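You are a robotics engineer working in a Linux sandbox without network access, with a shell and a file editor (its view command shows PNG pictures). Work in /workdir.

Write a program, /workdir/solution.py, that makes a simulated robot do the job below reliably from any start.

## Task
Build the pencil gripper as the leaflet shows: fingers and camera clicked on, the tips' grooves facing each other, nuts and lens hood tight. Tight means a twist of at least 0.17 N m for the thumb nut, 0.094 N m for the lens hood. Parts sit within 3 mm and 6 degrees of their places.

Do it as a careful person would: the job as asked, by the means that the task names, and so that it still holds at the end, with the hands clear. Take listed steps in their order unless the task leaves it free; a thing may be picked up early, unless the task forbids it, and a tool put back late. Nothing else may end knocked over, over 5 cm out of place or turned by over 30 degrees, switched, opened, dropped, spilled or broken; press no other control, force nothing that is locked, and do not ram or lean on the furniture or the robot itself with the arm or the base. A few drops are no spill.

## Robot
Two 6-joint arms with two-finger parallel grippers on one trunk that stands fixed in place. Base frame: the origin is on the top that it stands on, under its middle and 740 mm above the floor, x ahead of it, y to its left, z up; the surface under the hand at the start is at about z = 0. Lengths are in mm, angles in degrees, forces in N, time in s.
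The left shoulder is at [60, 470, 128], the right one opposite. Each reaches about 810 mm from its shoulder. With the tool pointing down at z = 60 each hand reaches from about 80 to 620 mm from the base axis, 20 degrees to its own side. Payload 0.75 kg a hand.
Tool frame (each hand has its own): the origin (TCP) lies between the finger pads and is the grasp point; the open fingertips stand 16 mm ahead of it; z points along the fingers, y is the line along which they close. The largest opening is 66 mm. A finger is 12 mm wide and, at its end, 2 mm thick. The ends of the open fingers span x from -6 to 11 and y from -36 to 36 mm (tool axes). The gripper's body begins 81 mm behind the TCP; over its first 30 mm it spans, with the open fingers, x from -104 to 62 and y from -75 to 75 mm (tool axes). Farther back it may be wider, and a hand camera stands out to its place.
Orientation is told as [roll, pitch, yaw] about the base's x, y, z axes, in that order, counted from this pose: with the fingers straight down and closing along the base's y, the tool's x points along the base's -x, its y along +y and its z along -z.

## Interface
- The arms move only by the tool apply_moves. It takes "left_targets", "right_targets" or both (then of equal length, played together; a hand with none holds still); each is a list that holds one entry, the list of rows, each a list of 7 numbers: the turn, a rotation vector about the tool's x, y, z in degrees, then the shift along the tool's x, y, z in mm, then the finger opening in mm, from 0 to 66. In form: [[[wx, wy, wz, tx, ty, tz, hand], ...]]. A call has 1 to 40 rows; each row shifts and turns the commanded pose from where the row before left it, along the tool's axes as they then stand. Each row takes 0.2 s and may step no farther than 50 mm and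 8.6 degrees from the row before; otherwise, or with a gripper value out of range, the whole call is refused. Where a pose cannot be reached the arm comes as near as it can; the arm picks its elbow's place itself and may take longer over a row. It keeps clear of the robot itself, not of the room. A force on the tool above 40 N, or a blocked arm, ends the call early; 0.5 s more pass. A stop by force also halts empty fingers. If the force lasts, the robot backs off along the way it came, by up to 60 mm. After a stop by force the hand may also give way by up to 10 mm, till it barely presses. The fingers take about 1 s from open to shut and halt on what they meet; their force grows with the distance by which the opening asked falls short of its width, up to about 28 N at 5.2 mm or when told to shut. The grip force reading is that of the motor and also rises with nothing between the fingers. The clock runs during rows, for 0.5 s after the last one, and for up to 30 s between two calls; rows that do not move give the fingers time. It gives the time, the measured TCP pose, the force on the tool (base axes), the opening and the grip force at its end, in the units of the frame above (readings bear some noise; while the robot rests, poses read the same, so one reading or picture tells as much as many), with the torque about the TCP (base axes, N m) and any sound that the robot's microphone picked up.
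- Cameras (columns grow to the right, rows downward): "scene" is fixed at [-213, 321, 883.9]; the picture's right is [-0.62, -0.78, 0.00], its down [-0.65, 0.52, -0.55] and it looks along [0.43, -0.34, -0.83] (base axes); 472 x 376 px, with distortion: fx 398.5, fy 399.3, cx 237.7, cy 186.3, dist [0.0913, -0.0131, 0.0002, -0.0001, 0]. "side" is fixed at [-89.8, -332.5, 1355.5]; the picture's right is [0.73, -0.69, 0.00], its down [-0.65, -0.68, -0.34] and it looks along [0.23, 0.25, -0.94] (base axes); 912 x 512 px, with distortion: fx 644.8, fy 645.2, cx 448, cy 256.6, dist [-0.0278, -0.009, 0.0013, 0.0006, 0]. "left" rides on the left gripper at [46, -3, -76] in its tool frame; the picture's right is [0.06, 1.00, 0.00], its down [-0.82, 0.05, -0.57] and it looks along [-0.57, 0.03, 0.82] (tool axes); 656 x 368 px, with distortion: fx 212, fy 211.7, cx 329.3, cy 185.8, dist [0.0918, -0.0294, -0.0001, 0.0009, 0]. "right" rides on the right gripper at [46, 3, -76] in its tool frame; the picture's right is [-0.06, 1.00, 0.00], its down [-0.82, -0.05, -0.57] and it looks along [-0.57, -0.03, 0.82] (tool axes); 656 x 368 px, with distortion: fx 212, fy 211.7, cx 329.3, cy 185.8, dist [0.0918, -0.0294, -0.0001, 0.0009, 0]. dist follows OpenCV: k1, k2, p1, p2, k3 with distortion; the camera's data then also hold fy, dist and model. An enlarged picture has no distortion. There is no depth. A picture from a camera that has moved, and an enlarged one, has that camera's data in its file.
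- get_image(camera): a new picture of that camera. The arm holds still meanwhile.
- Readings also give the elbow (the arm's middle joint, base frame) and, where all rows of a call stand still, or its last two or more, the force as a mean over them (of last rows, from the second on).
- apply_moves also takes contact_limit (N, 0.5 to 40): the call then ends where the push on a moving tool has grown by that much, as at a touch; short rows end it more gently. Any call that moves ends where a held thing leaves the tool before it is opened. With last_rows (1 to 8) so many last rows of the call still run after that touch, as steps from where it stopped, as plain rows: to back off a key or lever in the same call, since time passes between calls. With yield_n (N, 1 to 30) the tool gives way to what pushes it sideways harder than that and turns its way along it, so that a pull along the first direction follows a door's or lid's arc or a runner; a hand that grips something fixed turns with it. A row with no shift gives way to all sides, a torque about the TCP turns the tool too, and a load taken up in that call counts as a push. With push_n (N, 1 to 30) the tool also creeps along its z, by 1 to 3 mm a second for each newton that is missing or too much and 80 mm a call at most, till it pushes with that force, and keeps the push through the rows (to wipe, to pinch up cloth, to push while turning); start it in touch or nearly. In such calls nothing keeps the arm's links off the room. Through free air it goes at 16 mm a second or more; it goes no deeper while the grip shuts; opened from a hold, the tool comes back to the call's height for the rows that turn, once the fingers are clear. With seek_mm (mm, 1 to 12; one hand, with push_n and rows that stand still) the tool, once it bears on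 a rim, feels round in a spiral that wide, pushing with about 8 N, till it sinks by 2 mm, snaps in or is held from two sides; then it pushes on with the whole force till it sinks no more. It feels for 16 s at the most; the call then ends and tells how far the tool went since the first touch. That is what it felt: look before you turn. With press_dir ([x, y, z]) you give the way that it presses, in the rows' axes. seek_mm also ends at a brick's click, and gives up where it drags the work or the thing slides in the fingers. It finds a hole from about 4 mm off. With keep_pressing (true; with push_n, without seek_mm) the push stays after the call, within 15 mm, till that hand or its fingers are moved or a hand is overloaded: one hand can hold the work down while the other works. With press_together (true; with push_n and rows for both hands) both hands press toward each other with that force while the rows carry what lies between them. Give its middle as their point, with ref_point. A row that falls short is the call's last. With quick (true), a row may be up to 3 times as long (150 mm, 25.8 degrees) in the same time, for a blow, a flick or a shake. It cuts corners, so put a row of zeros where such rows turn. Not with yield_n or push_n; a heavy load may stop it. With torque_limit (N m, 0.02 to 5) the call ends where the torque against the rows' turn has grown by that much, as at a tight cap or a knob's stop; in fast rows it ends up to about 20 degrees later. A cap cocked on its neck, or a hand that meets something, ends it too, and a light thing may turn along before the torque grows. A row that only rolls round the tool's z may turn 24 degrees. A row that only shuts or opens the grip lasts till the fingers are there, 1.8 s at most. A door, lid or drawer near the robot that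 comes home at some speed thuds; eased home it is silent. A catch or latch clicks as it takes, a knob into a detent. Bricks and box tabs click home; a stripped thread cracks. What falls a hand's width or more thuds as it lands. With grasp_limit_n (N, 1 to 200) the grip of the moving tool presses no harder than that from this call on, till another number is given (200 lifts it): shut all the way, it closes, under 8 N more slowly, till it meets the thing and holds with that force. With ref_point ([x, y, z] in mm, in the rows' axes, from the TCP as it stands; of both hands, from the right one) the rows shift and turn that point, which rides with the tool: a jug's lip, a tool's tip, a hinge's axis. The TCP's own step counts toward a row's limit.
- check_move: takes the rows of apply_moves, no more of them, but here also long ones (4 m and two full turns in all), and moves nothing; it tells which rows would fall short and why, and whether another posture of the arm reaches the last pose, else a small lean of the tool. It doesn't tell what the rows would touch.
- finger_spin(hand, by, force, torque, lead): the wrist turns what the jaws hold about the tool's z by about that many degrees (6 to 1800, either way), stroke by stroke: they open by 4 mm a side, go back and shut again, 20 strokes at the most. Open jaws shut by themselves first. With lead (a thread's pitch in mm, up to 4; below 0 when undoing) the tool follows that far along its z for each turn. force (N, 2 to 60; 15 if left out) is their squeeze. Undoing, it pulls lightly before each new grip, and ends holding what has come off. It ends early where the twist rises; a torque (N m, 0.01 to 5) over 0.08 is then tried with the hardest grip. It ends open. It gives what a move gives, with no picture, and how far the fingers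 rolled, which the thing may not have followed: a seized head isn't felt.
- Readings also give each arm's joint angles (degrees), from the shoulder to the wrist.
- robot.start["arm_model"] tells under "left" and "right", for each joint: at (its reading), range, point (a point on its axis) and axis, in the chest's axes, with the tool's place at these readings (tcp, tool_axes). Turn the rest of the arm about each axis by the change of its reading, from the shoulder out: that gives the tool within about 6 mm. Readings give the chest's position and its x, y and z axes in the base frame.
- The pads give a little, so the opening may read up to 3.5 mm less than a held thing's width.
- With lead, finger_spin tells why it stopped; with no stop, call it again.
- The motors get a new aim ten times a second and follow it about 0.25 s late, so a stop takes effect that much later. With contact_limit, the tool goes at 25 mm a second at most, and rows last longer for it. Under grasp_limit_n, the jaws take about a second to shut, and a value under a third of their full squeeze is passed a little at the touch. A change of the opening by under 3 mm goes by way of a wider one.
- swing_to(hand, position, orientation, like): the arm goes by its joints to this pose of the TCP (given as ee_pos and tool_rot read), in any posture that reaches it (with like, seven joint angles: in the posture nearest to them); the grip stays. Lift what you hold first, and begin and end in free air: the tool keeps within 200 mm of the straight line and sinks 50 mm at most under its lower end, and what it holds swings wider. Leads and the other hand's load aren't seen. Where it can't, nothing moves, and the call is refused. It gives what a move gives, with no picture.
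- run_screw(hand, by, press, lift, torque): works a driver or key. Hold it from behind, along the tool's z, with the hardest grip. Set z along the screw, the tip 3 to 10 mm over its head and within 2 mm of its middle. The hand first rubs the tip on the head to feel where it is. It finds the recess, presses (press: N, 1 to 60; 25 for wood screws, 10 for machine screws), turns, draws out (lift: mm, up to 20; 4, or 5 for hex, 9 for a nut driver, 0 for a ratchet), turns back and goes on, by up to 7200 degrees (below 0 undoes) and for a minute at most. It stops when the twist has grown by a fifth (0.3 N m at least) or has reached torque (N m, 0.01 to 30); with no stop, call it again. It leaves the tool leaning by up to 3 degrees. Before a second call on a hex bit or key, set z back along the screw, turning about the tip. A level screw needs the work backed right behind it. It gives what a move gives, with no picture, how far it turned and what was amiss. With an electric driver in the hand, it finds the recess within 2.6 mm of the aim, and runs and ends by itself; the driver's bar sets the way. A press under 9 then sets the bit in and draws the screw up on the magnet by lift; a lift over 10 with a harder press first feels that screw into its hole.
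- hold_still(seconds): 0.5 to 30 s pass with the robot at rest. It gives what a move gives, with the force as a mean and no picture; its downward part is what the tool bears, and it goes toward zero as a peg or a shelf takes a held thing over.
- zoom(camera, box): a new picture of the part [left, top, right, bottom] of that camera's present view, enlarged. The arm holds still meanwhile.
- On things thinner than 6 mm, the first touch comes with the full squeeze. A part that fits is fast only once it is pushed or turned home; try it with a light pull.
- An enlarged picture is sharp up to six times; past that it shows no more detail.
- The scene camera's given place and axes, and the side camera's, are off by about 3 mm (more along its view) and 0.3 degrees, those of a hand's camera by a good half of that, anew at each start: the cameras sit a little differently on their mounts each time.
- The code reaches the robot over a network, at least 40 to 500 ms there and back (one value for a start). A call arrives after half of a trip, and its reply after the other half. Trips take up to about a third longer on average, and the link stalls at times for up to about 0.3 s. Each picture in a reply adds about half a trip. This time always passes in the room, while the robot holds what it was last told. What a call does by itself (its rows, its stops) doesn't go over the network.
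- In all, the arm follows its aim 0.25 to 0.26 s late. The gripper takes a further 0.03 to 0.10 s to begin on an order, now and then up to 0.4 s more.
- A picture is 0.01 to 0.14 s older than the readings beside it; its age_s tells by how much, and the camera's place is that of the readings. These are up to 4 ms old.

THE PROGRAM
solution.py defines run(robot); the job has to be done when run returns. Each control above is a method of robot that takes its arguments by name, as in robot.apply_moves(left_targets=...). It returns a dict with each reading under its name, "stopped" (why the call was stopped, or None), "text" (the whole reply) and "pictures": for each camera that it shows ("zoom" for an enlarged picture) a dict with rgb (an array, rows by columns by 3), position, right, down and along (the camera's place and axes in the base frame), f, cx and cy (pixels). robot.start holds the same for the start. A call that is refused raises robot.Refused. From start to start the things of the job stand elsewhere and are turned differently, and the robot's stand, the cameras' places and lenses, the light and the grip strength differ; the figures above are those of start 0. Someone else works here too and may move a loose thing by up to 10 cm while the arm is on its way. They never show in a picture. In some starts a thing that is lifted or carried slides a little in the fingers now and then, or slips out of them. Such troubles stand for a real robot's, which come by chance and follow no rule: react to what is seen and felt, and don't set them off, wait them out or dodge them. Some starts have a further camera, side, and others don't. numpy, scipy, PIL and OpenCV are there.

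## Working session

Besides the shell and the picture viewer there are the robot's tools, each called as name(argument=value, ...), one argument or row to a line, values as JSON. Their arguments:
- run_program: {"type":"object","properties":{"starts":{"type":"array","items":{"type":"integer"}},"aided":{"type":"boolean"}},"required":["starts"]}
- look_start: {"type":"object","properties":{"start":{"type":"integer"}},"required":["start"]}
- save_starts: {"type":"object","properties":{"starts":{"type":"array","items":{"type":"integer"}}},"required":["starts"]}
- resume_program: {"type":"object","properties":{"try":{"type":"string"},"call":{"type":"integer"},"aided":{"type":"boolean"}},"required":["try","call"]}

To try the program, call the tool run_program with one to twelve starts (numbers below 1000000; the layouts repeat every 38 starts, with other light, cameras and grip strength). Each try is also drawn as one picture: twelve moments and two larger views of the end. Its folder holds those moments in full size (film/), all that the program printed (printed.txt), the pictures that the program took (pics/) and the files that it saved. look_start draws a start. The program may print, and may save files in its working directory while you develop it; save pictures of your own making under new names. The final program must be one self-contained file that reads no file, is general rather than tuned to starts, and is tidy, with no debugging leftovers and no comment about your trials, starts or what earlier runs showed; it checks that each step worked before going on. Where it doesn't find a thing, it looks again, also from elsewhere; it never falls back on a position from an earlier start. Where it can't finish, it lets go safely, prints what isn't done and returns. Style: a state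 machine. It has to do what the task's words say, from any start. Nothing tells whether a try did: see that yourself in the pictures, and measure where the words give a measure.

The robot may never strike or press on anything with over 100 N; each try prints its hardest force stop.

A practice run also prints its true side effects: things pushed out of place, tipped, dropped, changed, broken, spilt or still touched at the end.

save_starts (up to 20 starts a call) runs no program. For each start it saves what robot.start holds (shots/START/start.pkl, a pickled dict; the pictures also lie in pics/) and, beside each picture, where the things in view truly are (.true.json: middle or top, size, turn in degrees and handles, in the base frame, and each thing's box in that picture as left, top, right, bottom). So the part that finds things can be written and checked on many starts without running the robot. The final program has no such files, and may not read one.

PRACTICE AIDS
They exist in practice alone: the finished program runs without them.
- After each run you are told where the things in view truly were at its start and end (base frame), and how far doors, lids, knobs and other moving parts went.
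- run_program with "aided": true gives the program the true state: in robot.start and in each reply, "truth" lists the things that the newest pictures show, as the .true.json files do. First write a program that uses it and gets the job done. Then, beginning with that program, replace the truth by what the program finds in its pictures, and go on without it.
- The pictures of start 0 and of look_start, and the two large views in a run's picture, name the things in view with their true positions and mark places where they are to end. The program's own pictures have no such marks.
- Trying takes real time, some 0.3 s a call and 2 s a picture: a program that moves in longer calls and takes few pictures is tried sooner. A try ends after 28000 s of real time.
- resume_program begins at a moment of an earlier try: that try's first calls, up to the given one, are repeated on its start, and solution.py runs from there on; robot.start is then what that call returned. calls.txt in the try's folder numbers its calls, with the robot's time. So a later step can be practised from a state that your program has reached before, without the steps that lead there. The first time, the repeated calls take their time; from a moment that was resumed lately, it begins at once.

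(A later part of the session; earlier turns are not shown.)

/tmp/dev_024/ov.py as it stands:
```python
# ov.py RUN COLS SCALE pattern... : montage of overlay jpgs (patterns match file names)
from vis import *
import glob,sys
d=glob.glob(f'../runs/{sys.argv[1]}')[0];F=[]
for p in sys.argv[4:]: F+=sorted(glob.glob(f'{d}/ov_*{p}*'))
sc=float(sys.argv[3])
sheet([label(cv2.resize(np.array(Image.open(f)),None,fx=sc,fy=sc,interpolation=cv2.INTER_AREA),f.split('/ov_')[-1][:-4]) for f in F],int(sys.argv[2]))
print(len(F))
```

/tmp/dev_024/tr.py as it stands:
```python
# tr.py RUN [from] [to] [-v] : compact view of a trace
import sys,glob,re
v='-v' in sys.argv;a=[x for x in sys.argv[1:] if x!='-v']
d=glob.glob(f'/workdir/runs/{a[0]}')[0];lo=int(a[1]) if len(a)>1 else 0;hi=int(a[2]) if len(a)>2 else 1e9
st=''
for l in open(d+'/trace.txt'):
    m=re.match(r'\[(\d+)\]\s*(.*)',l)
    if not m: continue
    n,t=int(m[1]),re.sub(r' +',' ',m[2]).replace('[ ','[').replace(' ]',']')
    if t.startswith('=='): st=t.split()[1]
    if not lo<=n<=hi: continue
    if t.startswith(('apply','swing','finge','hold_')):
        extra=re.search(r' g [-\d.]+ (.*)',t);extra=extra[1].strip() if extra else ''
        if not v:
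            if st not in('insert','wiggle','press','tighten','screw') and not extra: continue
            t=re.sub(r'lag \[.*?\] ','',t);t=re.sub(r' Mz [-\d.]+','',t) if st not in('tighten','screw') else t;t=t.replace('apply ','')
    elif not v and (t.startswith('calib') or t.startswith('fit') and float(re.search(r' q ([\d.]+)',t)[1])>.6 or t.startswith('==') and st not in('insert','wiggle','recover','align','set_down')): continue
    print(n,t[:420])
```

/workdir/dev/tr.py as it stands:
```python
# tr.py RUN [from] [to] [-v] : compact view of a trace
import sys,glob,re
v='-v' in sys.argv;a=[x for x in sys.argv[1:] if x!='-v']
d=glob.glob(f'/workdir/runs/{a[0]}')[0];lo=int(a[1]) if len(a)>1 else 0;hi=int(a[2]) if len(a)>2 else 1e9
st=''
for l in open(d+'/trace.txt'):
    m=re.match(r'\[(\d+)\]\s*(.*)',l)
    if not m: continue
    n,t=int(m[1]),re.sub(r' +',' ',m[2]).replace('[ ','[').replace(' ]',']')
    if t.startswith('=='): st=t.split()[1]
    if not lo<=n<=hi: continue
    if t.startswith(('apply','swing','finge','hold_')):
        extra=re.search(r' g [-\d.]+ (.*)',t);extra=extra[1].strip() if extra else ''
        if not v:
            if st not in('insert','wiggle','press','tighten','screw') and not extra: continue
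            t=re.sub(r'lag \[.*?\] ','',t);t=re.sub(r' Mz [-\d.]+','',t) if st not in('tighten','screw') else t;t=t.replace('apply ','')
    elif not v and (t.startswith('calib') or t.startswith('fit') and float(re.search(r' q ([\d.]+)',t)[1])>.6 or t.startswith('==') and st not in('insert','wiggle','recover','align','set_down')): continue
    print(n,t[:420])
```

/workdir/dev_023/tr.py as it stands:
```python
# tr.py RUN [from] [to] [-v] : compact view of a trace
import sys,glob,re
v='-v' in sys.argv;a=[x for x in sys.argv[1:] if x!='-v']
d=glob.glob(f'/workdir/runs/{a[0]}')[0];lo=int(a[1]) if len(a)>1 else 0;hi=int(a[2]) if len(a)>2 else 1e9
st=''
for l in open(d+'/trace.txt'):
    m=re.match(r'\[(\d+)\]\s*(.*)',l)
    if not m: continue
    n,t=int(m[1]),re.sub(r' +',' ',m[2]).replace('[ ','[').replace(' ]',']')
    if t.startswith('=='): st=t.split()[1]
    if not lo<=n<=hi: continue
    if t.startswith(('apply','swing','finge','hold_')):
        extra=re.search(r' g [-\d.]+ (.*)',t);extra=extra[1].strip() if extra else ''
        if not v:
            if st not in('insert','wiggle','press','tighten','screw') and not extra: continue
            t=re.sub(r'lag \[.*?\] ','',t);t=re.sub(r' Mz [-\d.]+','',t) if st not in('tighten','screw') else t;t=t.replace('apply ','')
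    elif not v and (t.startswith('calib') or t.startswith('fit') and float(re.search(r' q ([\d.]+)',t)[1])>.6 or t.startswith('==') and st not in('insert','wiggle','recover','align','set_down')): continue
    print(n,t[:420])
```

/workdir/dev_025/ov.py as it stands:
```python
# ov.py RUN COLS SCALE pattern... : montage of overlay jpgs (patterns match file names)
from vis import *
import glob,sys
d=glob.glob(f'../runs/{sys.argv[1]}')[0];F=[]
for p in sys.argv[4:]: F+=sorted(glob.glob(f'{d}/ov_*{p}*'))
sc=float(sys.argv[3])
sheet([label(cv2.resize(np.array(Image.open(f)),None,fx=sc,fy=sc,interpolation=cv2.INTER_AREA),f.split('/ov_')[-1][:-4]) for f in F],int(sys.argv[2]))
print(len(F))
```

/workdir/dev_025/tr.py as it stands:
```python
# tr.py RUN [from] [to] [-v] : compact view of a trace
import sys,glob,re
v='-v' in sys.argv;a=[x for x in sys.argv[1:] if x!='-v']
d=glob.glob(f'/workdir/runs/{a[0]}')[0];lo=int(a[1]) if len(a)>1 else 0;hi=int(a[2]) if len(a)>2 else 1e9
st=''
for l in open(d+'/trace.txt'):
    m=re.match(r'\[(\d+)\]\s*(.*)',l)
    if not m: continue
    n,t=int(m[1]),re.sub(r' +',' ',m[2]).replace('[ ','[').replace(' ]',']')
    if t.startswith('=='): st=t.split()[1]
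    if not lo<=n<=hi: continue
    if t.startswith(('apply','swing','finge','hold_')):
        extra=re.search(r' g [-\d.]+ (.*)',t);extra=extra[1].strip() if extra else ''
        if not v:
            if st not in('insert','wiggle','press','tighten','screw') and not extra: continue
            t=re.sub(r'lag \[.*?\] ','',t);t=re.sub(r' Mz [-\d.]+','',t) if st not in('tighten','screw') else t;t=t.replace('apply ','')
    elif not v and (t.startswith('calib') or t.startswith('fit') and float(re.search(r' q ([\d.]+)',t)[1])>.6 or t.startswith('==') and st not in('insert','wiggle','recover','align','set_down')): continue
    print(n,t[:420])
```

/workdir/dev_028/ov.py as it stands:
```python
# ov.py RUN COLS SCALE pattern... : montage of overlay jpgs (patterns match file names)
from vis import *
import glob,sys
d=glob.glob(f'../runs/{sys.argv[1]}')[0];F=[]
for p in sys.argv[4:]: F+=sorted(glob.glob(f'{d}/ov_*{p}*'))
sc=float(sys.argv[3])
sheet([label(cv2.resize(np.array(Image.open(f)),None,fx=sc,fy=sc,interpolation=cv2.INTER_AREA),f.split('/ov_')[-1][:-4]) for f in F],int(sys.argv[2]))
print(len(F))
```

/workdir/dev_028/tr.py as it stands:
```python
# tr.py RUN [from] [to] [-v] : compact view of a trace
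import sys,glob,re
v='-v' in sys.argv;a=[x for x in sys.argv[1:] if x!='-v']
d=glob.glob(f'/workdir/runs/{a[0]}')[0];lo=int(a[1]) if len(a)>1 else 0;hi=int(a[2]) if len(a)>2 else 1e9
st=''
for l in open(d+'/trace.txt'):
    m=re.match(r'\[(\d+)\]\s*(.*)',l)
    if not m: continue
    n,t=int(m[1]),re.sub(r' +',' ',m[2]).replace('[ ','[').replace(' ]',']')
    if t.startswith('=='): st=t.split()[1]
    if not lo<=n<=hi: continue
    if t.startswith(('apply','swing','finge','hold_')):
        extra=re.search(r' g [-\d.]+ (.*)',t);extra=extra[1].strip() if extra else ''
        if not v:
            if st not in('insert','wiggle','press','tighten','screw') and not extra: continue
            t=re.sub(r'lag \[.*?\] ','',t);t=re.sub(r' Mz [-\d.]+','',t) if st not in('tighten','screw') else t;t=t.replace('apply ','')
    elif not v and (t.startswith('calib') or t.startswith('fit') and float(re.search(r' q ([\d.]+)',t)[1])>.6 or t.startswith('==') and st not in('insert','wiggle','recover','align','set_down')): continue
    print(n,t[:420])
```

```bash
cd /workdir/dev; python tr.py 028_start34 | grep -n -E 'recover|MOUNTED|RELAY' | cut -c1-200
```

```text
12:108 MOUNTED driver board [0.29 0.53 -0.01 -0.12 -0.03 0.01] base [327.75 -1.69 0.] -90.29
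23:138 MOUNTED motor [-0.02 0.19 -0.09 -0.38 0.59 -0.62] base [327.57 -1.68 0.01] -90.28
41:182 MOUNTED light ring [0.03 -0.35 0.05 0.01 0.07 -0.16] base [327.33 -1.43 0.] -90.24
58:215 MOUNTED motor shell [-0.15 -0.11 -0.02 0.13 -0.04 0.02] base [327.34 -1.35 0.] -90.22
75:245 MOUNTED jaw guide [0.21 0.36 0.05 -0. -0.01 0.] base [327.41 -1.36 0.] -90.23
89:277 MOUNTED pinion [-0.28 0.71 -0.03 -0.09 -0.08 0.21] base [327.25 -1.86 -0.] -90.29
102:331 MOUNTED toothed jaw [-0.73 0.68 0.01 -0.25 -0.1 -0.1] base [327.28 -1.88 -0.] -90.28
114:374 MOUNTED toothed jaw [-0.14 -0.9 0.03 0.01 0.11 -0.03] base [327.3 -1.96 -0.] -90.27
126:410 MOUNTED slotted cover [-0.38 0.18 0.03 0.17 -0.07 0.15] base [327.07 -1.87 -0.] -90.25
140:444 MOUNTED ball bearing [-0.06 0.44 -0.02 -0.04 -0.04 -0.94] base [327. -1.65 -0.] -90.25
170:529 MOUNTED thumb nut [0.13 -0.04 -0.02 -0.25 -0.56 1.13] base [327.05 -1.6 -0.] -90.25
208:620 MOUNTED thumb nut [0.04 0.19 -0.02 0.2 -0.37 -1.09] base [327.21 -1.53 -0.] -90.23
223:655 MOUNTED gripper finger [-1.39 0.92 0.02 0.02 -0.01 0.42] base [327.14 -1.52 -0.] -90.23
237:691 MOUNTED gripper finger [-0.7 -0.35 0.05 -0.02 0.08 -0.43] base [327.16 -1.46 -0.] -90.22
244:705 plan left grooved tip [393. 183. 9.] tilt 81 cost 11.2 lean 90 w 18.3 open 32.3 32.3 yaw -7 RELAY [228. 8. 7.]
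245:715 == recover 14 cpu 146 the grip on the grooved tip is not as wide as it should be
251:729 plan left grooved tip [403. 172. 27.] tilt 6 cost 16.0 lean 40 w 18.3 open 32.3 32.3 yaw 81 RELAY [190. -10. 7.]
252:733 plan left grooved tip [404. 172. 26.] tilt 7 cost 15.6 lean 40 w 18.3 open 32.3 32.3 yaw 81 RELAY [190. -10. 7.]
282:789 == recover 14 cpu 191 the grooved tip does not go in
299:818 == recover 14 cpu 194 the grooved tip does not go in
316:841 == recover 14 cpu 197 the grooved tip does not go in
317:844 plan left grooved tip [327. 8. 155.] tilt 1 cost 5.5 lean 24 w 18.3 open None 32.3 yaw 90 RELAY [165. 0. 0.]
325:868 == recover 14 cpu 207 the grooved tip is not where it was
332:884 plan right grooved tip [175. 15. 27.] tilt 29 cost 15.5 lean 70 w 18.3 open 32.3 32.3 yaw -116 RELAY [190. 10. 7.]
334:891 plan right grooved tip [175. 15. 26.] tilt 14 cost 15.7 lean 60 w 18.3 open 32.3 32.3 yaw -118 RELAY [190. 10. 7.]
341:918 == recover 14 cpu 240 the grooved tip is not where it was
345:929 plan right grooved tip [175. -1. 27.] tilt 23 cost 15.8 lean 50 w 18.3 open 32.3 32.3 yaw 0 RELAY [172. -13. 7.]
348:935 plan right grooved tip [180. -0. 23.] tilt 44 cost 14.2 lean 70 w 18.3 open 32.3 32.3 yaw -1 RELAY [158. 13. 7.]
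363:985 MOUNTED grooved tip [0.61 0.13 0.02 0.11 -0.14 -0.3] base [326.86 -1.19 -0.01] -90.20
366:995 plan left grooved tip [173. -7. 9.] tilt 90 cost 8.4 lean 45 w 18.3 open 32.3 32.3 yaw 119 RELAY [215. 0. 0.]
367:1000 == recover 15 cpu 287 the grip on the grooved tip is not as wide as it should be
373:1015 plan left grooved tip [116. 5. 29.] tilt 21 cost 17.5 lean 50 w 14.6 open 28.6 28.6 yaw -128 RELAY [172. 13. 9.]
374:1019 == recover 15 cpu 299 the grooved tip is not where it was
380:1031 plan right grooved tip [105. 25. 29.] tilt 5 cost 16.0 lean 40 w 18.3 open 32.3 32.3 yaw -60 RELAY [190. -40. 7.]
381:1037 plan right grooved tip [105. 26. 27.] tilt 6 cost 15.5 lean 40 w 18.3 open 32.3 32.3 yaw -58 RELAY [190. -40. 7.]
396:1093 plan right grooved tip [187. -1. 16.] tilt 70 cost 12.2 lean 90 w 18.3 open 32.3 32.3 yaw -2 RELAY [158. 13. 7.]
397:1099 plan right grooved tip [186. -1. 11.] tilt 70 cost 11.7 lean 90 w 18.3 open 32.3 32.3 yaw -2 RELAY [158. 13. 7.]
399:1106 plan right grooved tip [187. -1. 36.] tilt 69 cost 10.7 lean 88 w 18.3 open None 32.3 yaw -3 RELAY [158. 13. 7.]
403:1117 == recover 15 cpu 387 the grooved tip is not where it was
439:1245 plan right grooved tip [188. 1. 25.] tilt 38 cost 13.8 lean 70 w 18.3 open 32.3 32.3 yaw -0 RELAY [158. 13. 7.]
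441:1248 == recover 15 cpu 491 the grooved tip is not where it was
449:1285 plan left grooved tip [186. 1. 27.] tilt 24 cost 14.6 lean 50 w 18.3 open 32.3 32.3 yaw -3 RELAY [190. 40. 7.]
451:1288 == recover 15 cpu 521 the grooved tip is not where it was
500:1514 MOUNTED grooved tip [1.59 0.38 0.03 -0.06 0.18 -1.41] base [326.9 -0.97 -0.01] -90.21
505:1535 plan right camera post [153. 2. 9.] tilt 89 cost 13.3 lean 90 w 18.8 open 32.75 32.75 yaw -0 RELAY [190. -50. 9.]
506:1541 plan right camera post [154. 1. 10.] tilt 90 cost 12.8 lean 90 w 18.8 open 32.75 32.75 yaw -0 RELAY [190. -50. 9.]
508:1556 plan left camera post [191. -49. 9.] tilt 90 cost 10.3 lean 50 w 18.8 open 32.75 32.75 yaw -90 RELAY [165. 0. 0.]
509:1562 plan left camera post [191. -49. 10.] tilt 90 cost 9.8 lean 50 w 18.8 open 32.75 32.75 yaw -90 RELAY [165. 0. 0.]
522:1610 MOUNTED camera post [0.24 0.15 0.04 0.27 0.01 0.37] base [326.19 -0.94 -0.01] -90.19
533:1648 MOUNTED camera [0.45 -0.98 0.11 0.23 0.05 0.1] base [326.17 -0.91 -0.01] -90.19
591:1884 MOUNTED lens hood [-0.11 0.01 0.05 0.01 -0.05 -1.31] base [326.17 -0.88 -0.01] -90.19
```

```bash
cd /workdir/dev; python tr.py 028_start32 752 795 -v | cut -c1-210; python ov.py 028_start32 4 0.5 '076*' '077*' '078*'
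```

```text
752 apply r 34 [388. -356.2 85.2] lag [-0.12 0.1 -0.15 -0.08 -0.04 0.18] F [1.1 0.9 3.7] Mz -0.01 w 66.1 g 0.1 
753 swing r 0 [387.9 -356.2 85.1] lag [-0.04 -1.34 -0.26 0.04 0. -0.11] F [1.1 0.3 -3.3] Mz 0.04 w 66.1 g 0.1 
754 fit right gripper finger q 0.76 n 1005 f 483 moved [0.32 0.08 0.45 0.38 -0.14 0.46] 
755 == grasp 12 cpu 178
755 plan right gripper finger [382. -365. 0.] tilt 0 cost 2.4 lean 0 w 8.0 open 22 16 yaw 48 
756 apply r 4 [389.5 -356. 80.8] lag [0.04 -0.01 -0.25 -0.25 -0.29 -0.11] F [-2.4 -0.4 2.2] Mz -0.06 w 21.7 g 0.0 
757 apply r 8 [390.1 -356.6 42.5] lag [0.1 -0.09 0.13 0.1 -0.16 0.03] F [0.3 0. 2.5] Mz -0.05 w 21.7 g 0.1 
758 apply r 3 [389.3 -356.4 39.9] lag [0.15 -0.11 -0.26 -0.16 -0.37 0.4] F [-4.4 -1.2 1.7] Mz 0.01 w 21.7 g 0.1 
759 apply r 1 [389.5 -356.7 39.9] lag [0.08 -1.33 -0.23 -0.09 -0.03 0.14] F [0.8 0.3 -3.1] Mz 0.02 w 21.7 g 0.1 
760 apply r 3 [389.6 -356.9 40.2] lag [0.13 -1.29 -0.22 -0.12 -0.05 0.23] F [0.5 0.7 -1.] Mz 0.0 w 6.6 g 32.8 
761 apply r 5 [390.2 -357. 65.8] lag [-0.02 -1.94 -0.64 0.1 0.16 0.23] F [0.2 0.3 -5.4] h 25.6 Mz 0.03 w 6.6 g 32.9 
761 == review 12 cpu 178
762 fit right gripper finger q 0.72 n 909 f 392 moved [0.03 0.2 0.59 0.7 0.2 0.09] 
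762 == carry 12 cpu 178
763 apply r 28 [292.2 18.8 168.3] lag [0.11 -0.68 -0.66 0.06 0.48 -0.31] F [-7. -17.2 -6.5] h 128.2 Mz 0.03 w 6.6 g 33.0 
764 swing r 0 [292. 18.5 168.7] lag [-0.02 -1.31 -0.18 0. -0.13 -0.05] F [-5.7 -12.5 -6.] h 128.6 Mz 0.01 w 6.6 g 33.1 
765 fit right gripper finger q 0.79 n 472 f 212 moved [0.01 -0.42 -0.18 -0.01 -0.11 -0.16] 
765 fit right base q 0.34 n 72 f 212 moved [-0.04 0.25 0.07 0.03 0.01 -0.02] 
765 fit right slotted cover q 0.79 n 843 f 212 moved [0.25 0.17 0.07 0.04 -0.05 -0.13] 
765 fit right toothed jaw q 0.91 n 230 f 212 moved [1.33 -0.31 1.88 -0.84 0.17 -0.09] 
766 apply r 5 [318.8 15.4 161.5] lag [-0.19 -2.18 0.39 0.03 -0.64 -0.27] F [4.8 10.5 3.1] h 121.4 Mz -0.05 w 6.6 g 33.0 
767 swing r 0 [319.4 15.4 157.7] lag [-0. -1.28 -0.96 0.07 0.51 -0.03] F [6.2 12.2 3.8] h 117.6 Mz 0.02 w 6.6 g 32.9 
768 fit right gripper finger q 0.78 n 480 f 212 moved [-0.02 -0.08 -0.09 0.2 -0.09 -0.06] 
768 fit right base q 0.77 n 445 f 212 moved [0.08 0.28 0.11 0.05 -0.06 0.1] 
768 fit right slotted cover q 0.85 n 784 f 212 moved [0.06 0.26 -0.41 -0.15 0. -0.02] 
768 LOOSE fit toothed jaw [-3.95 0.86 0.4 -2.61 -0.55 -1.61]
768 fit right toothed jaw q 0.62 n 127 f 212 moved [-3.95 0.86 0.4 -2.61 -0.55 -1.61] 
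768 == align 12 cpu 180
769 apply r 5 [322.1 19.4 142.] lag [-0.09 -0.31 -1.07 0.01 -0.22 0.49] F [-6.9 -14.7 -3.5] h 101.9 Mz 0.02 w 6.6 g 32.7 
770 apply r 3 [323. 21. 142.] lag [-0.02 -2.45 -0.48 0.14 0.02 0.01] F [4.4 8.1 0.7] h 101.9 Mz 0.04 w 6.6 g 33.1 
771 apply r 3 [322.6 20.3 142.5] lag [-0.03 -2.57 -0.22 0.18 0.02 -0.21] F [1.4 2. -3.1] h 102.4 Mz -0.03 w 6.6 g 33.5 
772 fit right gripper finger q 0.77 n 982 f 424 moved [-0.09 0.16 0.99 -0.59 -0.04 0.06] 
772 fit right base q 0.82 n 300 f 424 moved [-0.03 0.12 0.07 0.02 -0.01 -0.02] 
772 fit right slotted cover q 0.61 n 1590 f 424 moved [0.27 -0.21 -0.24 -0.08 -0.03 0.34] 
772 fit right toothed jaw q 0.81 n 111 f 424 moved [-0.52 -0.96 -1.53 -0.34 0.3 -0.24] 
773 apply r 3 [322.1 21.7 143.7] lag [-0.07 -2.52 -0.21 0.13 -0.07 -0.12] F [4.6 8.3 0.6] h 103.7 Mz 0.02 w 6.6 g 33.0 
774 apply r 3 [321.4 21. 141.4] lag [-0.11 -1.41 -0.67 0.01 0.24 -0.2] F [0.6 0.9 -1.5] h 101.4 Mz 0.04 w 6.6 g 33.0 
775 apply r 3 [321.5 20.9 143.1] lag [-0.02 -2.67 -0.08 -0.16 -0.4 -0.07] F [2.9 6.2 -0.5] h 103.1 Mz -0.02 w 6.6 g 33.4 
776 apply r 3 [323.3 21.4 141.7] lag [-0.01 -1.34 -0.7 0.18 0.3 -0.07] F [4.6 9.9 2.9] h 101.8 Mz -0.01 w 6.6 g 32.7 
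777 apply r 3 [322.3 21. 141.7] lag [-0.04 -2.72 -0.39 0.23 0.24 -0.09] F [6.8 13.4 1.8] h 101.8 Mz -0.02 w 6.6 g 33.3 
778 fit right gripper finger q 0.77 n 984 f 423 moved [-0.04 0.27 0.98 -0.3 -0.08 0.13] 
778 fit right base q 0.75 n 306 f 423 moved [0.04 0.07 -0.15 0.02 -0.05 -0.04] 
778 fit right slotted cover q 0.62 n 1608 f 423 moved [0.25 -0.19 -0.28 -0.08 -0.06 0.33] 
778 fit right toothed jaw q 0.84 n 120 f 423 moved [-0.27 -0.29 -0.02 -0.12 0.01 -0.24] 
779 apply r 3 [322.3 21.2 142.3] lag [-0.03 -2.8 -0.21 0.28 0.03 -0.07] F [0.7 1.7 -3.3] h 102.6 Mz 0.0 w 6.6 g 32.8 
780 fit right gripper finger q 0.77 n 985 f 423 moved [0.09 0.23 0.74 -0.1 -0.15 0.09] 
780 fit right base q 0.80 n 348 f 423 moved [-0.18 0.03 -0.01 0.05 0. -0.07] 
780 fit right slotted cover q 0.61 n 1608 f 423 moved [0.08 -0.02 -0.36 -0.07 -0.01 0.3] 
780 fit right toothed jaw q 0.81 n 115 f 423 moved [-0.31 0.01 0.22 0.06 0.04 0.02] 
781 apply r 3 [321.1 21.8 142.6] lag [-0.04 -1.41 -0.37 -0.04 0.13 -0.07] F [1.2 3. 0.1] h 102.9 Mz -0.03 w 6.6 g 33.2 
782 apply r 3 [321. 21.5 140.5] lag [-0.03 -1.42 -0.8 -0.26 0.33 -0.09] F [5.2 12. 3.9] h 100.8 Mz -0.06 w 6.6 g 33.3 
783 apply r 3 [322.1 21.2 141.8] lag [-0.02 -2.59 -0.82 -0.02 0.27 0.02] F [9.4 19.4 4.1] h 102.2 Mz 0.02 w 6.6 g 33.2 
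784 fit right gripper finger q 0.76 n 985 f 422 moved [0.01 0.15 0.63 -0.08 -0.11 0.13] 
784 fit right base q 0.79 n 300 f 422 moved [0.08 -0.02 -0.01 -0. -0.04 0.] 
784 fit right slotted cover q 0.62 n 1602 f 422 moved [0.22 -0.22 -0.36 -0.04 -0.09 0.25] 
784 fit right toothed jaw q 0.77 n 146 f 422 moved [0.21 -0.16 0.11 -0.1 0.03 0.06] 
785 apply r 3 [322.4 21.4 138.7] lag [-0.02 0.15 -0.49 0.01 0.28 -0.1] F [-0.7 -1.2 5.8] h 99.2 Mz 0.02 w 6.6 g 33.5 
786 apply r 3 [322.5 21.5 138.9] lag [-0.02 0.01 -0.22 0.02 0.05 -0.08] F [-3.1 -6.3 4.6] h 99.3 Mz 0.04 w 6.6 g 33.0 
786 == insert 12 cpu 183
786 part vs seat [-0.29 0.75 12.33 -0.44 -0.02 -0.11] in hand [-0.02 -1.05 0.58 0.01 -0.04 0.1]
787 apply r 6 [322. 21.6 138.7] lag [0.13 -3.13 2.61 -0.07 -1.8 0.06] F [5.7 10.8 3.4] h 99.3 Mz -0.02 w 6.6 g 32.7 
787 == wiggle 12 cpu 183 2.0
788 apply r 20 [320.4 22.2 138.5] lag [-0.25 0.05 -0.81 -0.08 0.35 -0.11] F [-3. -3.6 4.2] h 99.1 Mz -0.03 w 6.6 g 32.7 
789 apply r 6 [320.5 21.8 138.3] lag [-0.26 -0.58 -0.03 -0.06 0.12 0.17] F [6.3 15.6 13.8] h 98.9 Mz -0.02 w 6.6 g 32.8 
789 == wiggle 12 cpu 183 3.0
790 apply r 20 [321.5 19.5 138.9] lag [0.22 0.9 -2.27 -0.08 0.98 0.19] F [-7.7 -16.6 -1.5] h 99.5 Mz 0.03 w 6.6 g 32.4 
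791 apply r 6 [321.6 20.7 138.4] lag [0.06 0.33 -0.42 0.15 -0.39 0.08] F [-7.4 -14.7 3.1] h 99.1 Mz 0.01 w 6.6 g 33.0 
791 == wiggle 12 cpu 183 4.0
792 apply r 20 [321.7 20.9 138.7] lag [0.13 -0.05 -0.56 0.13 0.02 0.37] F [-5.4 -12.9 -0.5] h 99.3 Mz 0.02 w 6.6 g 33.1 
793 apply r 6 [321.5 20.6 138.4] lag [0.1 -1.51 -0.49 0.12 0.33 0.31] F [7.6 16.8 8.7] h 99.1 Mz 0.01 w 6.6 g 32.9 
793 == recover 12 cpu 183 the gripper finger does not go in
793 == back_off 12 cpu 183
794 apply r 1 [321.5 20.6 138.5] lag [-0.02 -1.45 -0.29 0.02 0.07 -0.09] F [1.8 6. 2.] h 99.2 Mz 0.02 w 6.6 g 33.0 
795 apply r 3 [321.6 20.5 138.5] lag [-0.04 -1.45 -0.3 0.06 0.07 -0.09] F [2.4 5.4 2.3] h 99.2 Mz 0.01 w 6.6 g 33.0 
24
```

View /tmp/v.png

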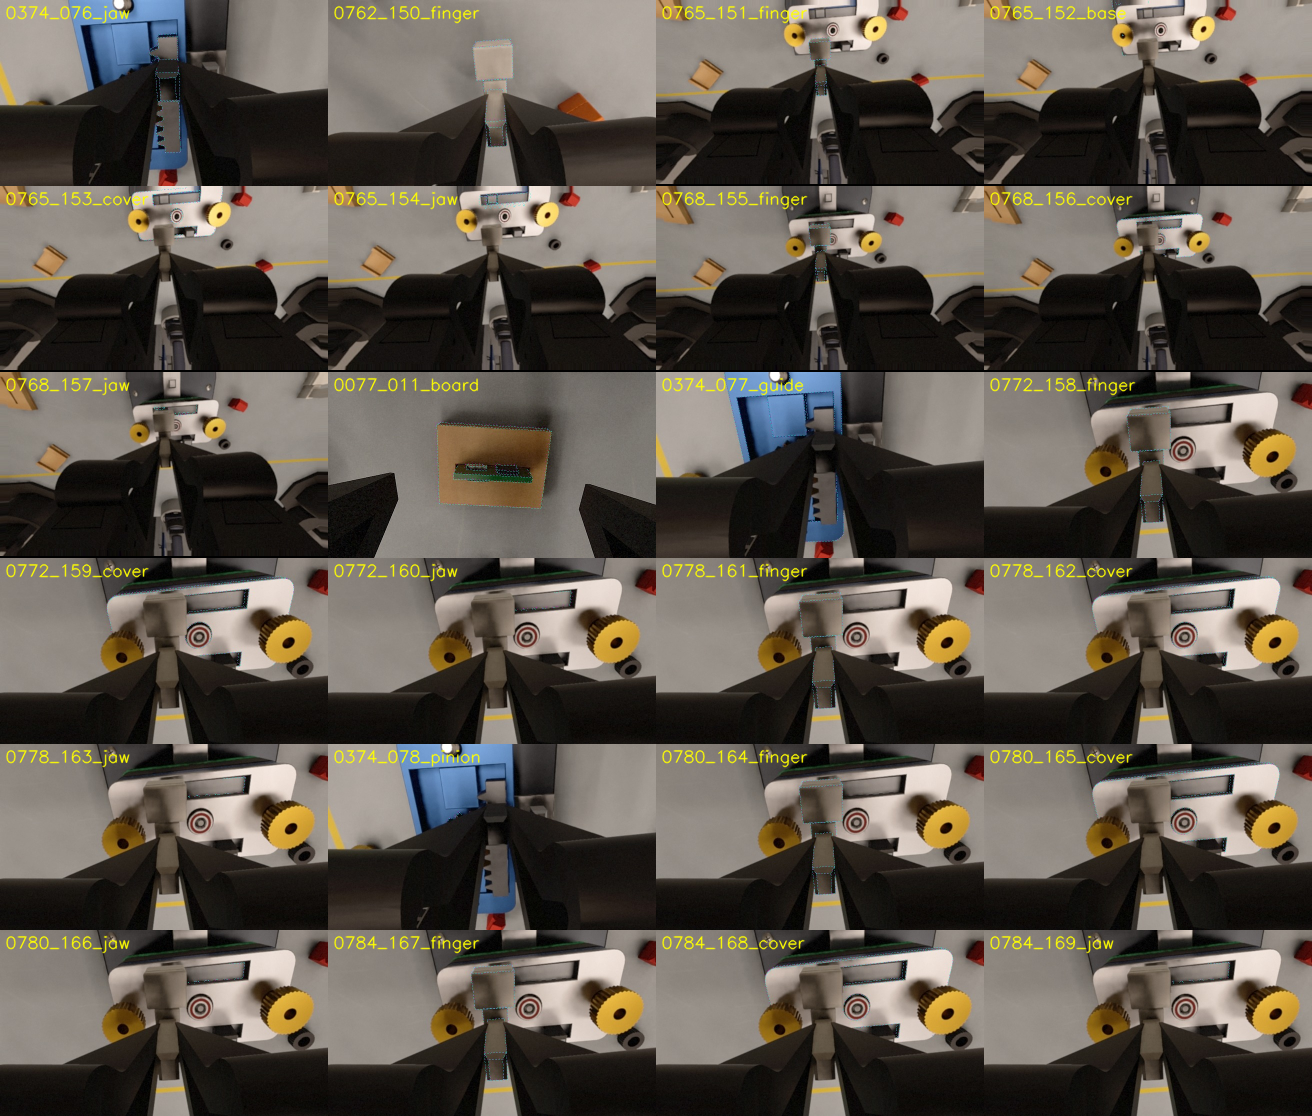

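```bash
cd /workdir/dev; cat p_sight.py; python tr.py 028_start32 793 1100 -v | grep -E 'jaw|recover|== carry|part vs|inspect|proof' | cut -c1-150
```

```text
from p_parts import *

# ---------------------------------------------------------------- looking

LENS, SIGHT, STRIP = np.array([46.6, 0, -75.9]), unit(np.array([-0.155, 0, 1])), (1320, 351)
PROVED, FOUND, CLEAR, SURE = 0.35, 0.45, 0.58, 0.7


class Thing(Frame):
    """A frame with the shape of its kind; while it stands as it came, its rest belongs to that.
    A loose thing that doesn't lie on the table alone is propped."""

    def __init__(self, estimate, kind, parent, local, doubt):
        super().__init__(estimate, parent, local, doubt)
        self.kind, self.resting, self.held, self.propped = kind, False, False, False
        self.score, self.relief = 0.0, None

    def shape(self):
        return self.kind.shape + self.kind.rest.shape if self.resting else self.kind.shape

    def put_down(self, parent, local, doubt, propped=False):
        self.held, self.propped = False, propped
        self.put(parent, local, doubt)

    def corners(self):
        return carry(self.pose(), self.shape().corners())

    def middle(self):
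        return carry(self.pose(), self.kind.centre)

    def holds(self, point, margin):
        """Whether the point lies over or under the thing, or within the margin of that."""
        return cv2.pointPolygonTest(cv2.convexHull(self.corners()[:, :2].astype(np.float32)), tuple(point[:2]), True) > -margin


# Each tint's brightness (as a logarithm), redness and blueness against the table's colour: mean and scatter.
TINTS = {'table': ((-0.2, 0.0, 0.0), (0.45, 0.08, 0.08)), 'white': ((0.25, 0.05, -0.08), (0.3, 0.1, 0.1)),
         'black': ((-1.8, 0.06, -0.08), (0.55, 0.17, 0.17)), 'grey': ((-0.6, 0.03, -0.01), (0.7, 0.1, 0.1)),
         'metal': ((-0.2, 0.04, -0.03), (0.9, 0.1, 0.1)), 'brass': ((-0.6, 0.5, -1.0), (0.95, 0.26, 0.22)),
         'wood': ((-0.3, 0.4, -0.62), (0.7, 0.17, 0.15)), 'red': ((-0.7, 1.55, -0.85), (0.7, 0.4, 0.25)),
         'orange': ((-0.4, 1.07, -1.1), (0.6, 0.2, 0.2)), 'blue': ((-0.65, -0.45, 1.0), (0.8, 0.15, 0.35)),
         'mint': ((-0.1, -0.9, -0.06), (0.6, 0.35, 0.15)), 'green': ((-1.2, -0.5, -0.55), (0.8, 0.4, 0.25))}


def likeness(colours, tint):
    mean, scatter = TINTS[tint]
    return (1 / (1 + ((((colours - mean) / scatter) ** 2).sum(-1) / 5) ** 3)).astype(np.float32)


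def trial_twists(picture, shape, T, doubt, step, period):
    """Twists that cover the doubt of the pose as far as shifts within the picture don't, step pixels apart;
    also the twist for a shift of a pixel and how far such shifts may go."""
    corners = shape.corners()[::max(1, len(shape.corners()) // 40)]
    slopes = np.stack([edge_slopes(picture, T, corners, np.tile(way, (len(corners), 1))) for way in np.eye(2)], 1)
    mean = slopes.mean(0)
    shifts = mean @ doubt @ mean.T
    per_pixel = doubt @ mean.T @ np.linalg.inv(shifts)
    values, axes = np.linalg.eigh(doubt - per_pixel @ mean @ doubt)
    rest = axes * np.sqrt(np.maximum(values, 0))
    _, sizes, ways = np.linalg.svd((slopes - mean).reshape(-1, 6) @ rest / np.sqrt(len(corners)), full_matrices=False)
    twists = np.zeros((1, 6))
    for size, way in zip(sizes[:2], ways):
        twist = rest @ way
        far = min(2.5, (period or 360) * DEG / 2 / max(abs(twist[5]), 1e-9))
        count = min(int(far * size / step + 0.5), 18)
        twists = (twists[:, None] + np.linspace(-far, far, 2 * count + 1)[:, None] * twist * (count > 0)).reshape(-1, 6)
    return twists, per_pixel, 3 * np.sqrt(np.linalg.eigvalsh(shifts).max())


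def locate(picture, shape, T, doubt, screen, period=360):
    """The best fit of a shape that is expected at T before the camera."""
    middle = pose((shape.corners().min(0) + shape.corners().max(0)) / 2)
    centred, A = shape.placed(inv(middle)), adjoint(inv(middle))
    size = norm(centred.corners()).max() * picture.f / norm((T @ middle)[:3, 3])
    shrink = int(np.clip(size / 35, 1, 4))
    twists, per_pixel, radius = trial_twists(picture, centred, T @ middle, A @ doubt @ A.T, 1.5 * shrink + 1, period)
    starts = [T]
    if radius > 6 or len(twists) > 1:
        found = []
        for twist in twists:
            trial = twisted(T @ middle, twist)
            for score, shift, _ in slide(picture, centred, trial, min(radius + 4, 260), screen, shrink):
                moved = twisted(T @ middle, twist + per_pixel @ shift)
                wanted = picture.project(trial[:3, 3]) + shift
                moved = shifted_in_view(picture, moved, wanted - picture.project(moved[:3, 3]))
                found.append((score - 0.03 * (norm(shift) / (radius + 4)) ** 2, moved @ inv(middle)))
        starts = [start for _, start in sorted(found, key=lambda each: -each[0])[:3]] or starts
    spacing = np.clip(size / 25, 2.5, 6)
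    fits = [refine(picture, shape, start, T, doubt, screen, 3 + 2 * shrink, spacing) for start in starts]
    return max(fits, key=lambda fit: fit.quality)


class Eye:
    """A hand's camera: takes enlarged pictures of things and lets the estimate learn from them."""

    def __init__(self, cell, arm):
        self.cell, self.name, self.arm, self.frame = cell, arm.side, arm, arm.camera
        self.data = cell.link.robot.start['pictures'][arm.side]
        self.plain, self.table = Picture(self.data), None

    def place(self, picture):
        """The pose of the camera of a picture that was just taken."""
        return self.frame.pose() @ picture.turn

    def pixels(self, points):
        """Where points of the base frame lie in the plain picture, lens and all."""
        seen = carry(inv(self.frame.pose()), points)
        rays = np.clip(seen[:, :2] / np.maximum(seen[:, 2:], 5), -1.6, 1.6)
        k, r2 = self.data['dist'], (rays ** 2).sum(1, keepdims=True)
        return rays * (1 + k[0] * r2 + k[1] * r2 ** 2) * self.plain.f + self.plain.centre

    def take(self, box=None):
        """A picture of the box, or the plain one."""
        if box is None:
            data = self.cell.link.call('get_image', camera=self.name)['pictures'][self.name]
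        else:
            data = self.cell.link.call('zoom', camera=self.name, box=[float(side) for side in box])['pictures']['zoom']
        picture = Picture(data)
        read = self.arm.read_pose(self.arm.joints) @ self.arm.mount
        picture.turn = pose(turn=read[:3, :3].T @ picture.read[:3, :3])
        self.arm.age()
        return picture

    def aim(self, points, margin, most=5.0):
        """An enlarged picture that holds the points with a margin in mm."""
        pixels, size = self.pixels(points), self.plain.size
        pad = margin * self.plain.f / norm(points - self.frame.pose()[:3, 3]).min() + 3
        low, high = np.clip(pixels.min(0) - pad, 0, size), np.clip(pixels.max(0) + pad, 0, size)
        half = size / 2 * np.clip(((high - low) / size).max(), 1 / most, 1)
        if half[0] > 0.36 * size[0]:
            return self.take()
        middle = np.clip((low + high) / 2, half, size - half)
        return self.take([*(middle - half), *(middle + half)])

    def panorama(self):
        """One sharp picture of the whole strip that the hand's camera sees clear of the fingers."""
        (width, height), f = STRIP, 760.0
        along = SIGHT @ self.arm.mount[:3, :3]
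        turn = rot(unit(np.cross((0, 0, 1), along)) * np.arccos(along[2]))
        rays = np.dstack([*np.meshgrid(np.arange(width) - width / 2 + 0.5, np.arange(height) - height / 2 + 0.5),
                          np.full((height, width), f)]) @ turn.T
        total, weights = 0, 0
        for left in (20, 206, 392):
            tile = self.take([left, 0, left + 244, 137])
            pixels = tile.project(rays @ tile.turn[:3, :3])
            weight = np.exp(np.minimum(pixels, tile.size - pixels).min(-1, keepdims=True).clip(-300, 60) / 8)
            total, weights = total + weight * tile.sample(pixels, tile.rgb), weights + weight
        picture = Picture(dict(rgb=(total / weights).astype(np.uint8), f=f, cx=width / 2, cy=height / 2, position=np.zeros(3),
                               right=turn[:, 0], down=turn[:, 1], along=turn[:, 2]))
        picture.turn = pose(turn=turn)
        return picture

    def screen(self, picture, but=()):
        """All that may hide a thing in the picture, in the camera's axes."""
        seen_from = inv(self.place(picture))
        shapes = [both_fingers(FINGER_END + FINGER_ROOT, self.arm.width).placed(seen_from @ self.arm.pose())]
        for thing in self.cell.things:
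            centre = carry(seen_from @ thing.pose(), thing.kind.centre)
            if thing not in but and centre[2] > 10 and picture.inside(picture.project(centre), -1.5 * thing.kind.radius * picture.f / centre[2]):
                shapes.append(thing.shape().placed(seen_from @ thing.pose()))
        return sum(shapes)

    def floor(self, picture, frame, centre, radius):
        """The least doubt of one sight, as the shapes are only known so well; most of it lies along the view."""
        ray = (inv(frame.pose()) @ self.frame.pose())[:3, 3] - centre
        doubt = spread(0.06 + 0.3 * norm(ray) / picture.f, 15 / radius)
        doubt[:3, :3] += np.outer(ray, ray) * (0.3 / radius) ** 2
        return adjoint(pose(centre)) @ doubt @ adjoint(pose(centre)).T

    def fit(self, picture, thing, turn=SAME, looser=0.0):
        T = inv(self.place(picture)) @ thing.pose() @ turn
        doubt = self.cell.estimate.doubt(self.frame, thing) + self.floor(picture, thing, thing.kind.centre, thing.kind.radius)
        A = adjoint(inv(turn))
        return locate(picture, thing.shape(), T, A @ (doubt + looser) @ A.T, self.screen(picture, [thing]), thing.kind.period)

    def refit(self, picture, thing, guesses, wild_guesses=()):
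        """The fit where the thing is expected, unless a guess (turn, doubt) fits clearly better; then the thing is
        turned and loosened to that. The wild guesses are tried only while no fit is clear."""
        best, choice = self.fit(picture, thing), None
        for rank, guess in enumerate([*guesses, *wild_guesses]):
            if rank < len(guesses) or best.quality < CLEAR:
                fit = self.fit(picture, thing, *guess)
                if fit.quality > max(best.quality + 0.03, FOUND) and fit.worth > 1.15 * best.worth:
                    best, choice = fit, guess
        if choice:
            A = adjoint(inv(choice[0]))
            thing.local = thing.local @ choice[0]
            thing.loosen(A @ choice[1] @ A.T)
        return best

    def strays(self, picture, thing):
        """How far from where it is expected the thing shows."""
        return norm(carry(self.place(picture) @ self.fit(picture, thing).T, thing.kind.centre) - thing.middle())

    def accept(self, picture, frame, fit, centre, radius):
        floor = self.floor(picture, frame, centre, radius)
        self.cell.estimate.learn(self.frame, frame, picture.turn @ fit.T, fit.info, fit.pull, floor)

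    def see(self, picture, thing, least=FOUND, fit=None):
        """Fits the thing to the picture and, if it shows there, learns from that."""
        fit = fit or self.fit(picture, thing)
        shown = fit.quality >= least and fit.length >= 80
        if shown:
            self.accept(picture, thing, fit, thing.kind.centre, thing.kind.radius)
        return shown

    def colours(self, picture, rgb):
        """Brightness, redness and blueness of colours of the picture, against the table in it."""
        def against(values, table):
            shares = (values + 4.0) / (table + 4.0)
            (r, g, b), mean = np.moveaxis(shares, -1, 0), shares.mean(-1)
            return np.stack([np.log(mean), (r - g) / mean, (b - (r + g) / 2) / mean], -1)

        if picture.table is None:
            some = picture.rgb[::8, ::8].reshape(-1, 3)
            self.table = np.median(some, 0) if self.table is None else self.table
            bare = some[likeness(against(some, self.table), 'table') > 0.3]
            picture.table = np.median(bare, 0) if len(bare) > 0.1 * len(some) else self.table
        return against(rgb, picture.table)

    def rate(self, picture, shape, fit, screen, on_bare=True):
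        """How well a fit bears out a thing: by its edges, by its tints, and by bare table round it."""
        seen = shape.placed(fit.T)
        corners = picture.project(seen.corners())
        step = max(2.0, np.ptp(corners, axis=0).max() / 30)
        low, high = corners.min(0) - 3 * step, corners.max(0) + 3 * step
        grid = np.dstack(np.meshgrid(*(np.arange(a, b, step) for a, b in zip(low, high))))
        pixels = grid.reshape(-1, 2)
        depth, face = seen.cast(picture.rays(pixels))
        shown = picture.inside(pixels) & (screen.cast(picture.rays(pixels))[0] >= depth)
        body = (face >= 0).reshape(grid.shape[:2]).astype(np.uint8)
        around = (cv2.dilate(body, np.ones((7, 7))) > cv2.dilate(body, np.ones((3, 3)))).ravel() & shown
        colours = self.colours(picture, picture.sample(grid, picture.rgb).reshape(-1, 3))
        tints = sum(likeness(colours[shown & (face >= 0) & (seen.tints[face] == tint)], tint).sum() for tint in set(seen.tints))
        bare = likeness(colours[around], 'table').sum() / (around.sum() + 1) if on_bare else 1
        visible, needed = body.ravel()[shown].sum(), np.clip(50 / np.ptp(shape.corners(), axis=0).max(), 0.5, 0.9)
        return proof(picture, seen, screen) * min(1, 1.3 * tints / (visible + 1)) * min(1, 0.3 + bare) * min(1, visible / (body.sum() + 1) / needed) ** 2

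    def in_view(self, picture, thing):
        """The share of the thing that lies within the picture and before all else."""
        points = carry(inv(self.place(picture)) @ thing.pose(), thing.kind.shape.corners())
        pixels = picture.project(points)
        shown = picture.inside(pixels)
        return (shown & (self.screen(picture, [thing]).cast(picture.rays(pixels))[0] > points[:, 2])).mean() if shown.any() else 0.0

    def recognise(self, picture, thing, fit=None):
        """Like see, for a loose thing, with its tints taken into account. Tells its score."""
        fit = fit or self.fit(picture, thing)
        score = self.rate(picture, thing.shape(), fit, self.screen(picture, [thing]), not thing.propped)
        if score > FOUND:
            thing.score = max(thing.score, score)
            self.accept(picture, thing, fit, thing.kind.centre, thing.kind.radius)
        return score

    def see_fingers(self):
        """The fingers' outline tells how the camera sits on the hand."""
        arm, picture = self.arm, self.take([200, 95, 456, 239])
        T = inv(self.place(picture)) @ arm.pose()
        fit = locate(picture, both_fingers(FINGER_END, arm.width), T, self.cell.estimate.doubt(self.frame, arm.tool) + spread(0.1, 0.05),
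                     both_fingers(FINGER_ROOT, arm.width).placed(T))
        if fit.quality > 0.4:
            self.accept(picture, arm.tool, fit, np.zeros(3), 100)


def on_table(T, shift, turn):
    """The doubt of a thing on the table; how one that has tipped over rests is less sure."""
    tipped = lean_of(T) > 1
    return spread([shift, shift, 0.05 + tipped], [0.05 + 3 * tipped, 0.05 + 3 * tipped, turn], pose(turn=T[:3, :3].T))


def in_hand(part, shift, turn):
    """The doubt of a part that may have slid and turned between the finger pads."""
    return spread(np.array([1, 0.2, 1]) * shift, np.array([0.25, 1, 0.25]) * turn, inv(part.local) @ PADS)


def about(axes, turn):
    """The same turn, made about these axes."""
    return axes @ turn @ inv(axes)
793 == recover 12 cpu 183 the gripper finger does not go in
797 == carry 12 cpu 184
800 fit right toothed jaw q 0.63 n 440 f 212 moved [5.21 -0.32 2.13 1.63 -0.31 1.43] 
803 LOOSE fit toothed jaw [-3.83 0.2 -1.22 -2.27 0.02 0.06]
803 fit right toothed jaw q 0.68 n 102 f 212 moved [-3.83 0.2 -1.22 -2.27 0.02 0.06] 
805 fit right toothed jaw q 0.78 n 107 f 420 moved [-0.92 -0.62 -0.28 -0.1 0.2 -0.79] 
810 fit right toothed jaw q 0.64 n 132 f 420 moved [-1.15 0.41 3.02 0.11 0.18 0.32] 
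812 fit right toothed jaw q 0.59 n 146 f 420 moved [-0.68 0.27 2.8 0.1 -0.13 0.27] 
814 LOOSE fit toothed jaw [-0.4 -0.05 3.04 0.14 -0.68 1.4]
814 fit right toothed jaw q 0.52 n 424 f 420 moved [-0.4 -0.05 3.04 0.14 -0.68 1.4] 
816 part vs seat [1.96 0.56 12.23 -0.22 0.4 -1.52] in hand [0.06 -0.82 0.86 0.25 -0.24 0.06]
823 == recover 12 cpu 188 the gripper finger does not go in
827 == carry 12 cpu 189
830 fit right toothed jaw q 0.61 n 505 f 212 moved [7.78 -0.63 -0.38 1.6 -2.47 0.39] 
833 fit right toothed jaw q 0.59 n 240 f 212 moved [1.05 0.62 1.44 0. -0.2 0.4] 
836 LOOSE fit toothed jaw [-5.13 0.5 2.84 -0.25 -0.51 0.01]
836 fit right toothed jaw q 0.54 n 339 f 418 moved [-5.13 0.5 2.84 -0.25 -0.51 0.01] 
844 fit right toothed jaw q 0.49 n 411 f 418 moved [-0.7 0.41 2.83 -0.24 -0.04 0.01] 
846 part vs seat [-0.08 -0.14 12.24 -0.2 0.49 0.07] in hand [0.16 -0.67 0.95 0.68 -0.41 -0.03]
855 == recover 12 cpu 192 the gripper finger does not go in
858 == carry 12 cpu 193
867 == inspect 12 cpu 193
872 proof 0.76
875 proof 0.88
875 fit left toothed jaw q 0.87 n 684 f 831 moved [2.77 -0.58 -3.55 2.02 3.33 -0.12] 
886 == carry 12 cpu 197
890 fit left toothed jaw q 0.61 n 460 f 212 moved [1.3 -0.35 1.08 -0.65 -0.97 -0.08] 
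893 LOOSE fit toothed jaw [-0.49 0.26 -0.33 -0.01 -0.04 0.2]
893 fit left toothed jaw q 0.97 n 20 f 212 moved [-0.49 0.26 -0.33 -0.01 -0.04 0.2] 
898 fit left toothed jaw q 0.42 n 432 f 423 moved [-0.69 2.91 -1.02 -3.51 2. -8.49] 
900 fit left toothed jaw q 0.60 n 887 f 423 moved [-2.08 7.6 -1.93 -4.18 1.96 0.25] 
905 LOOSE fit toothed jaw [-1.26 -1.62 4.33 4.14 0.17 -0.21]
905 fit left toothed jaw q 0.55 n 498 f 423 moved [-1.26 -1.62 4.33 4.14 0.17 -0.21] 
914 LOOSE fit toothed jaw [-2.35 -0.01 1.06 -5.49 0.88 -0.08]
914 fit left toothed jaw q 0.60 n 753 f 422 moved [-2.35 -0.01 1.06 -5.49 0.88 -0.08] 
916 part vs seat [2.64 -3.09 12.35 0.25 0.4 -0.03] in hand [-0.1 -1. 1.6 -0.38 0.07 0.29]
923 == recover 12 cpu 201 the gripper finger does not go in
957 == carry 12 cpu 215
961 LOOSE fit toothed jaw [6.17 -1.53 3.15 -0.44 -1.76 -0.32]
961 fit left toothed jaw q 0.58 n 500 f 212 moved [6.17 -1.53 3.15 -0.44 -1.76 -0.32] 
964 fit left toothed jaw q 0.60 n 297 f 212 moved [-0.46 -1.07 0.7 -0.4 0.29 -0.72] 
968 LOOSE fit toothed jaw [3.68 -0.66 2.52 0.11 0.15 0.65]
968 fit left toothed jaw q 0.54 n 354 f 378 moved [3.68 -0.66 2.52 0.11 0.15 0.65] 
974 LOOSE fit toothed jaw [-8.2 -0.64 -1.79 -3.18 0.79 -0.69]
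974 fit left toothed jaw q 0.62 n 335 f 378 moved [-8.2 -0.64 -1.79 -3.18 0.79 -0.69] 
980 fit left toothed jaw q 0.58 n 255 f 377 moved [0.65 -0.78 -1.21 -0.43 -0.02 -0.23] 
982 fit left toothed jaw q 0.60 n 135 f 377 moved [0.28 -0.31 -0.42 -0.18 -0.02 -0.7] 
984 part vs seat [-1.04 1.15 12.62 -0.61 -0.48 0.29] in hand [-0.23 -0.5 1.2 -0.15 0.77 -0.37]
992 == recover 12 cpu 220 the gripper finger does not go in
996 == carry 12 cpu 220
999 fit left toothed jaw q 0.58 n 510 f 212 moved [4.12 1.34 1.05 0.98 -0.77 0.8] 
1002 fit left toothed jaw q 0.60 n 305 f 212 moved [0.12 -0.11 -0.13 0.1 -0.01 0.64] 
1005 fit left toothed jaw q 0.67 n 327 f 377 moved [-0.51 -0.51 -0.96 -0.16 0.21 0.59] 
1007 part vs seat [0.69 -0.06 12.77 0.07 0.77 -0.33] in hand [-0.24 -0.44 1.22 -0.01 0.73 -0.2]
1016 == recover 12 cpu 222 the gripper finger does not go in
1020 == carry 12 cpu 222
1023 fit left toothed jaw q 0.54 n 590 f 212 moved [1.89 1.15 -0.02 0.2 0.4 -0.03] 
1026 LOOSE fit toothed jaw [-1.09 -0.19 1.87 -1.04 -0.79 1.06]
1026 fit left toothed jaw q 0.58 n 315 f 212 moved [-1.09 -0.19 1.87 -1.04 -0.79 1.06] 
1031 fit left toothed jaw q 0.61 n 261 f 377 moved [-0.52 -0.16 -0.37 -0.18 0.34 -0.33] 
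1033 fit left toothed jaw q 0.59 n 237 f 376 moved [0.14 0.01 0.31 -0.05 0.12 -0.35] 
1035 fit left toothed jaw q 0.61 n 250 f 376 moved [-0.14 0. 0.21 -0.18 0.22 -0.11] 
1037 fit left toothed jaw q 0.62 n 218 f 376 moved [-0.01 0.04 -0.05 -0.06 0.11 -0.08] 
1039 part vs seat [0.39 0.74 12.84 -0.84 0.75 0.09] in hand [-0.16 -0.5 1.47 -0.58 0.6 -0.07]
1047 == recover 12 cpu 227 the gripper finger does not go in
1050 == carry 12 cpu 228
1058 == inspect 12 cpu 229
1062 proof 0.73
1067 LOOSE fit toothed jaw [2.34 -1.02 -8.09 10.05 -1.16 -0.1]
1067 proof 0.83
1067 fit right toothed jaw q 0.85 n 756 f 794 moved [2.34 -1.02 -8.09 10.05 -1.16 -0.1] 
1081 == carry 12 cpu 236
1084 fit left toothed jaw q 0.89 n 202 f 212 moved [0.08 -0.47 0.27 -0.33 -0.07 0.08] 
1087 fit left toothed jaw q 0.89 n 47 f 212 moved [0.01 -0.17 -0.08 -0.06 0. -0.02] 
1092 fit left toothed jaw q 0.76 n 107 f 409 moved [0.28 0.57 0.09 0.27 -0.02 -0.02] 
1097 fit left toothed jaw q 0.86 n 118 f 408 moved [-0.27 -0.06 0.14 0.02 0.18 -0.33] 
1098 part vs seat [0.26 -0.05 8.06 -0.31 1.27 0.06] in hand [-0.06 -0.2 -0.09 0.37 -0.21 0.31]
1099 part vs seat [-0.37 -0.67 1.64 0.08 -0.24 0.22] in hand [-0.06 -0.2 -0.09 0.37 -0.21 0.31]
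1100 part vs seat [0.28 -0.35 0.54 0.26 -0.38 -0.24] in hand [-0.06 -0.2 -0.09 0.37 -0.21 0.31]
```

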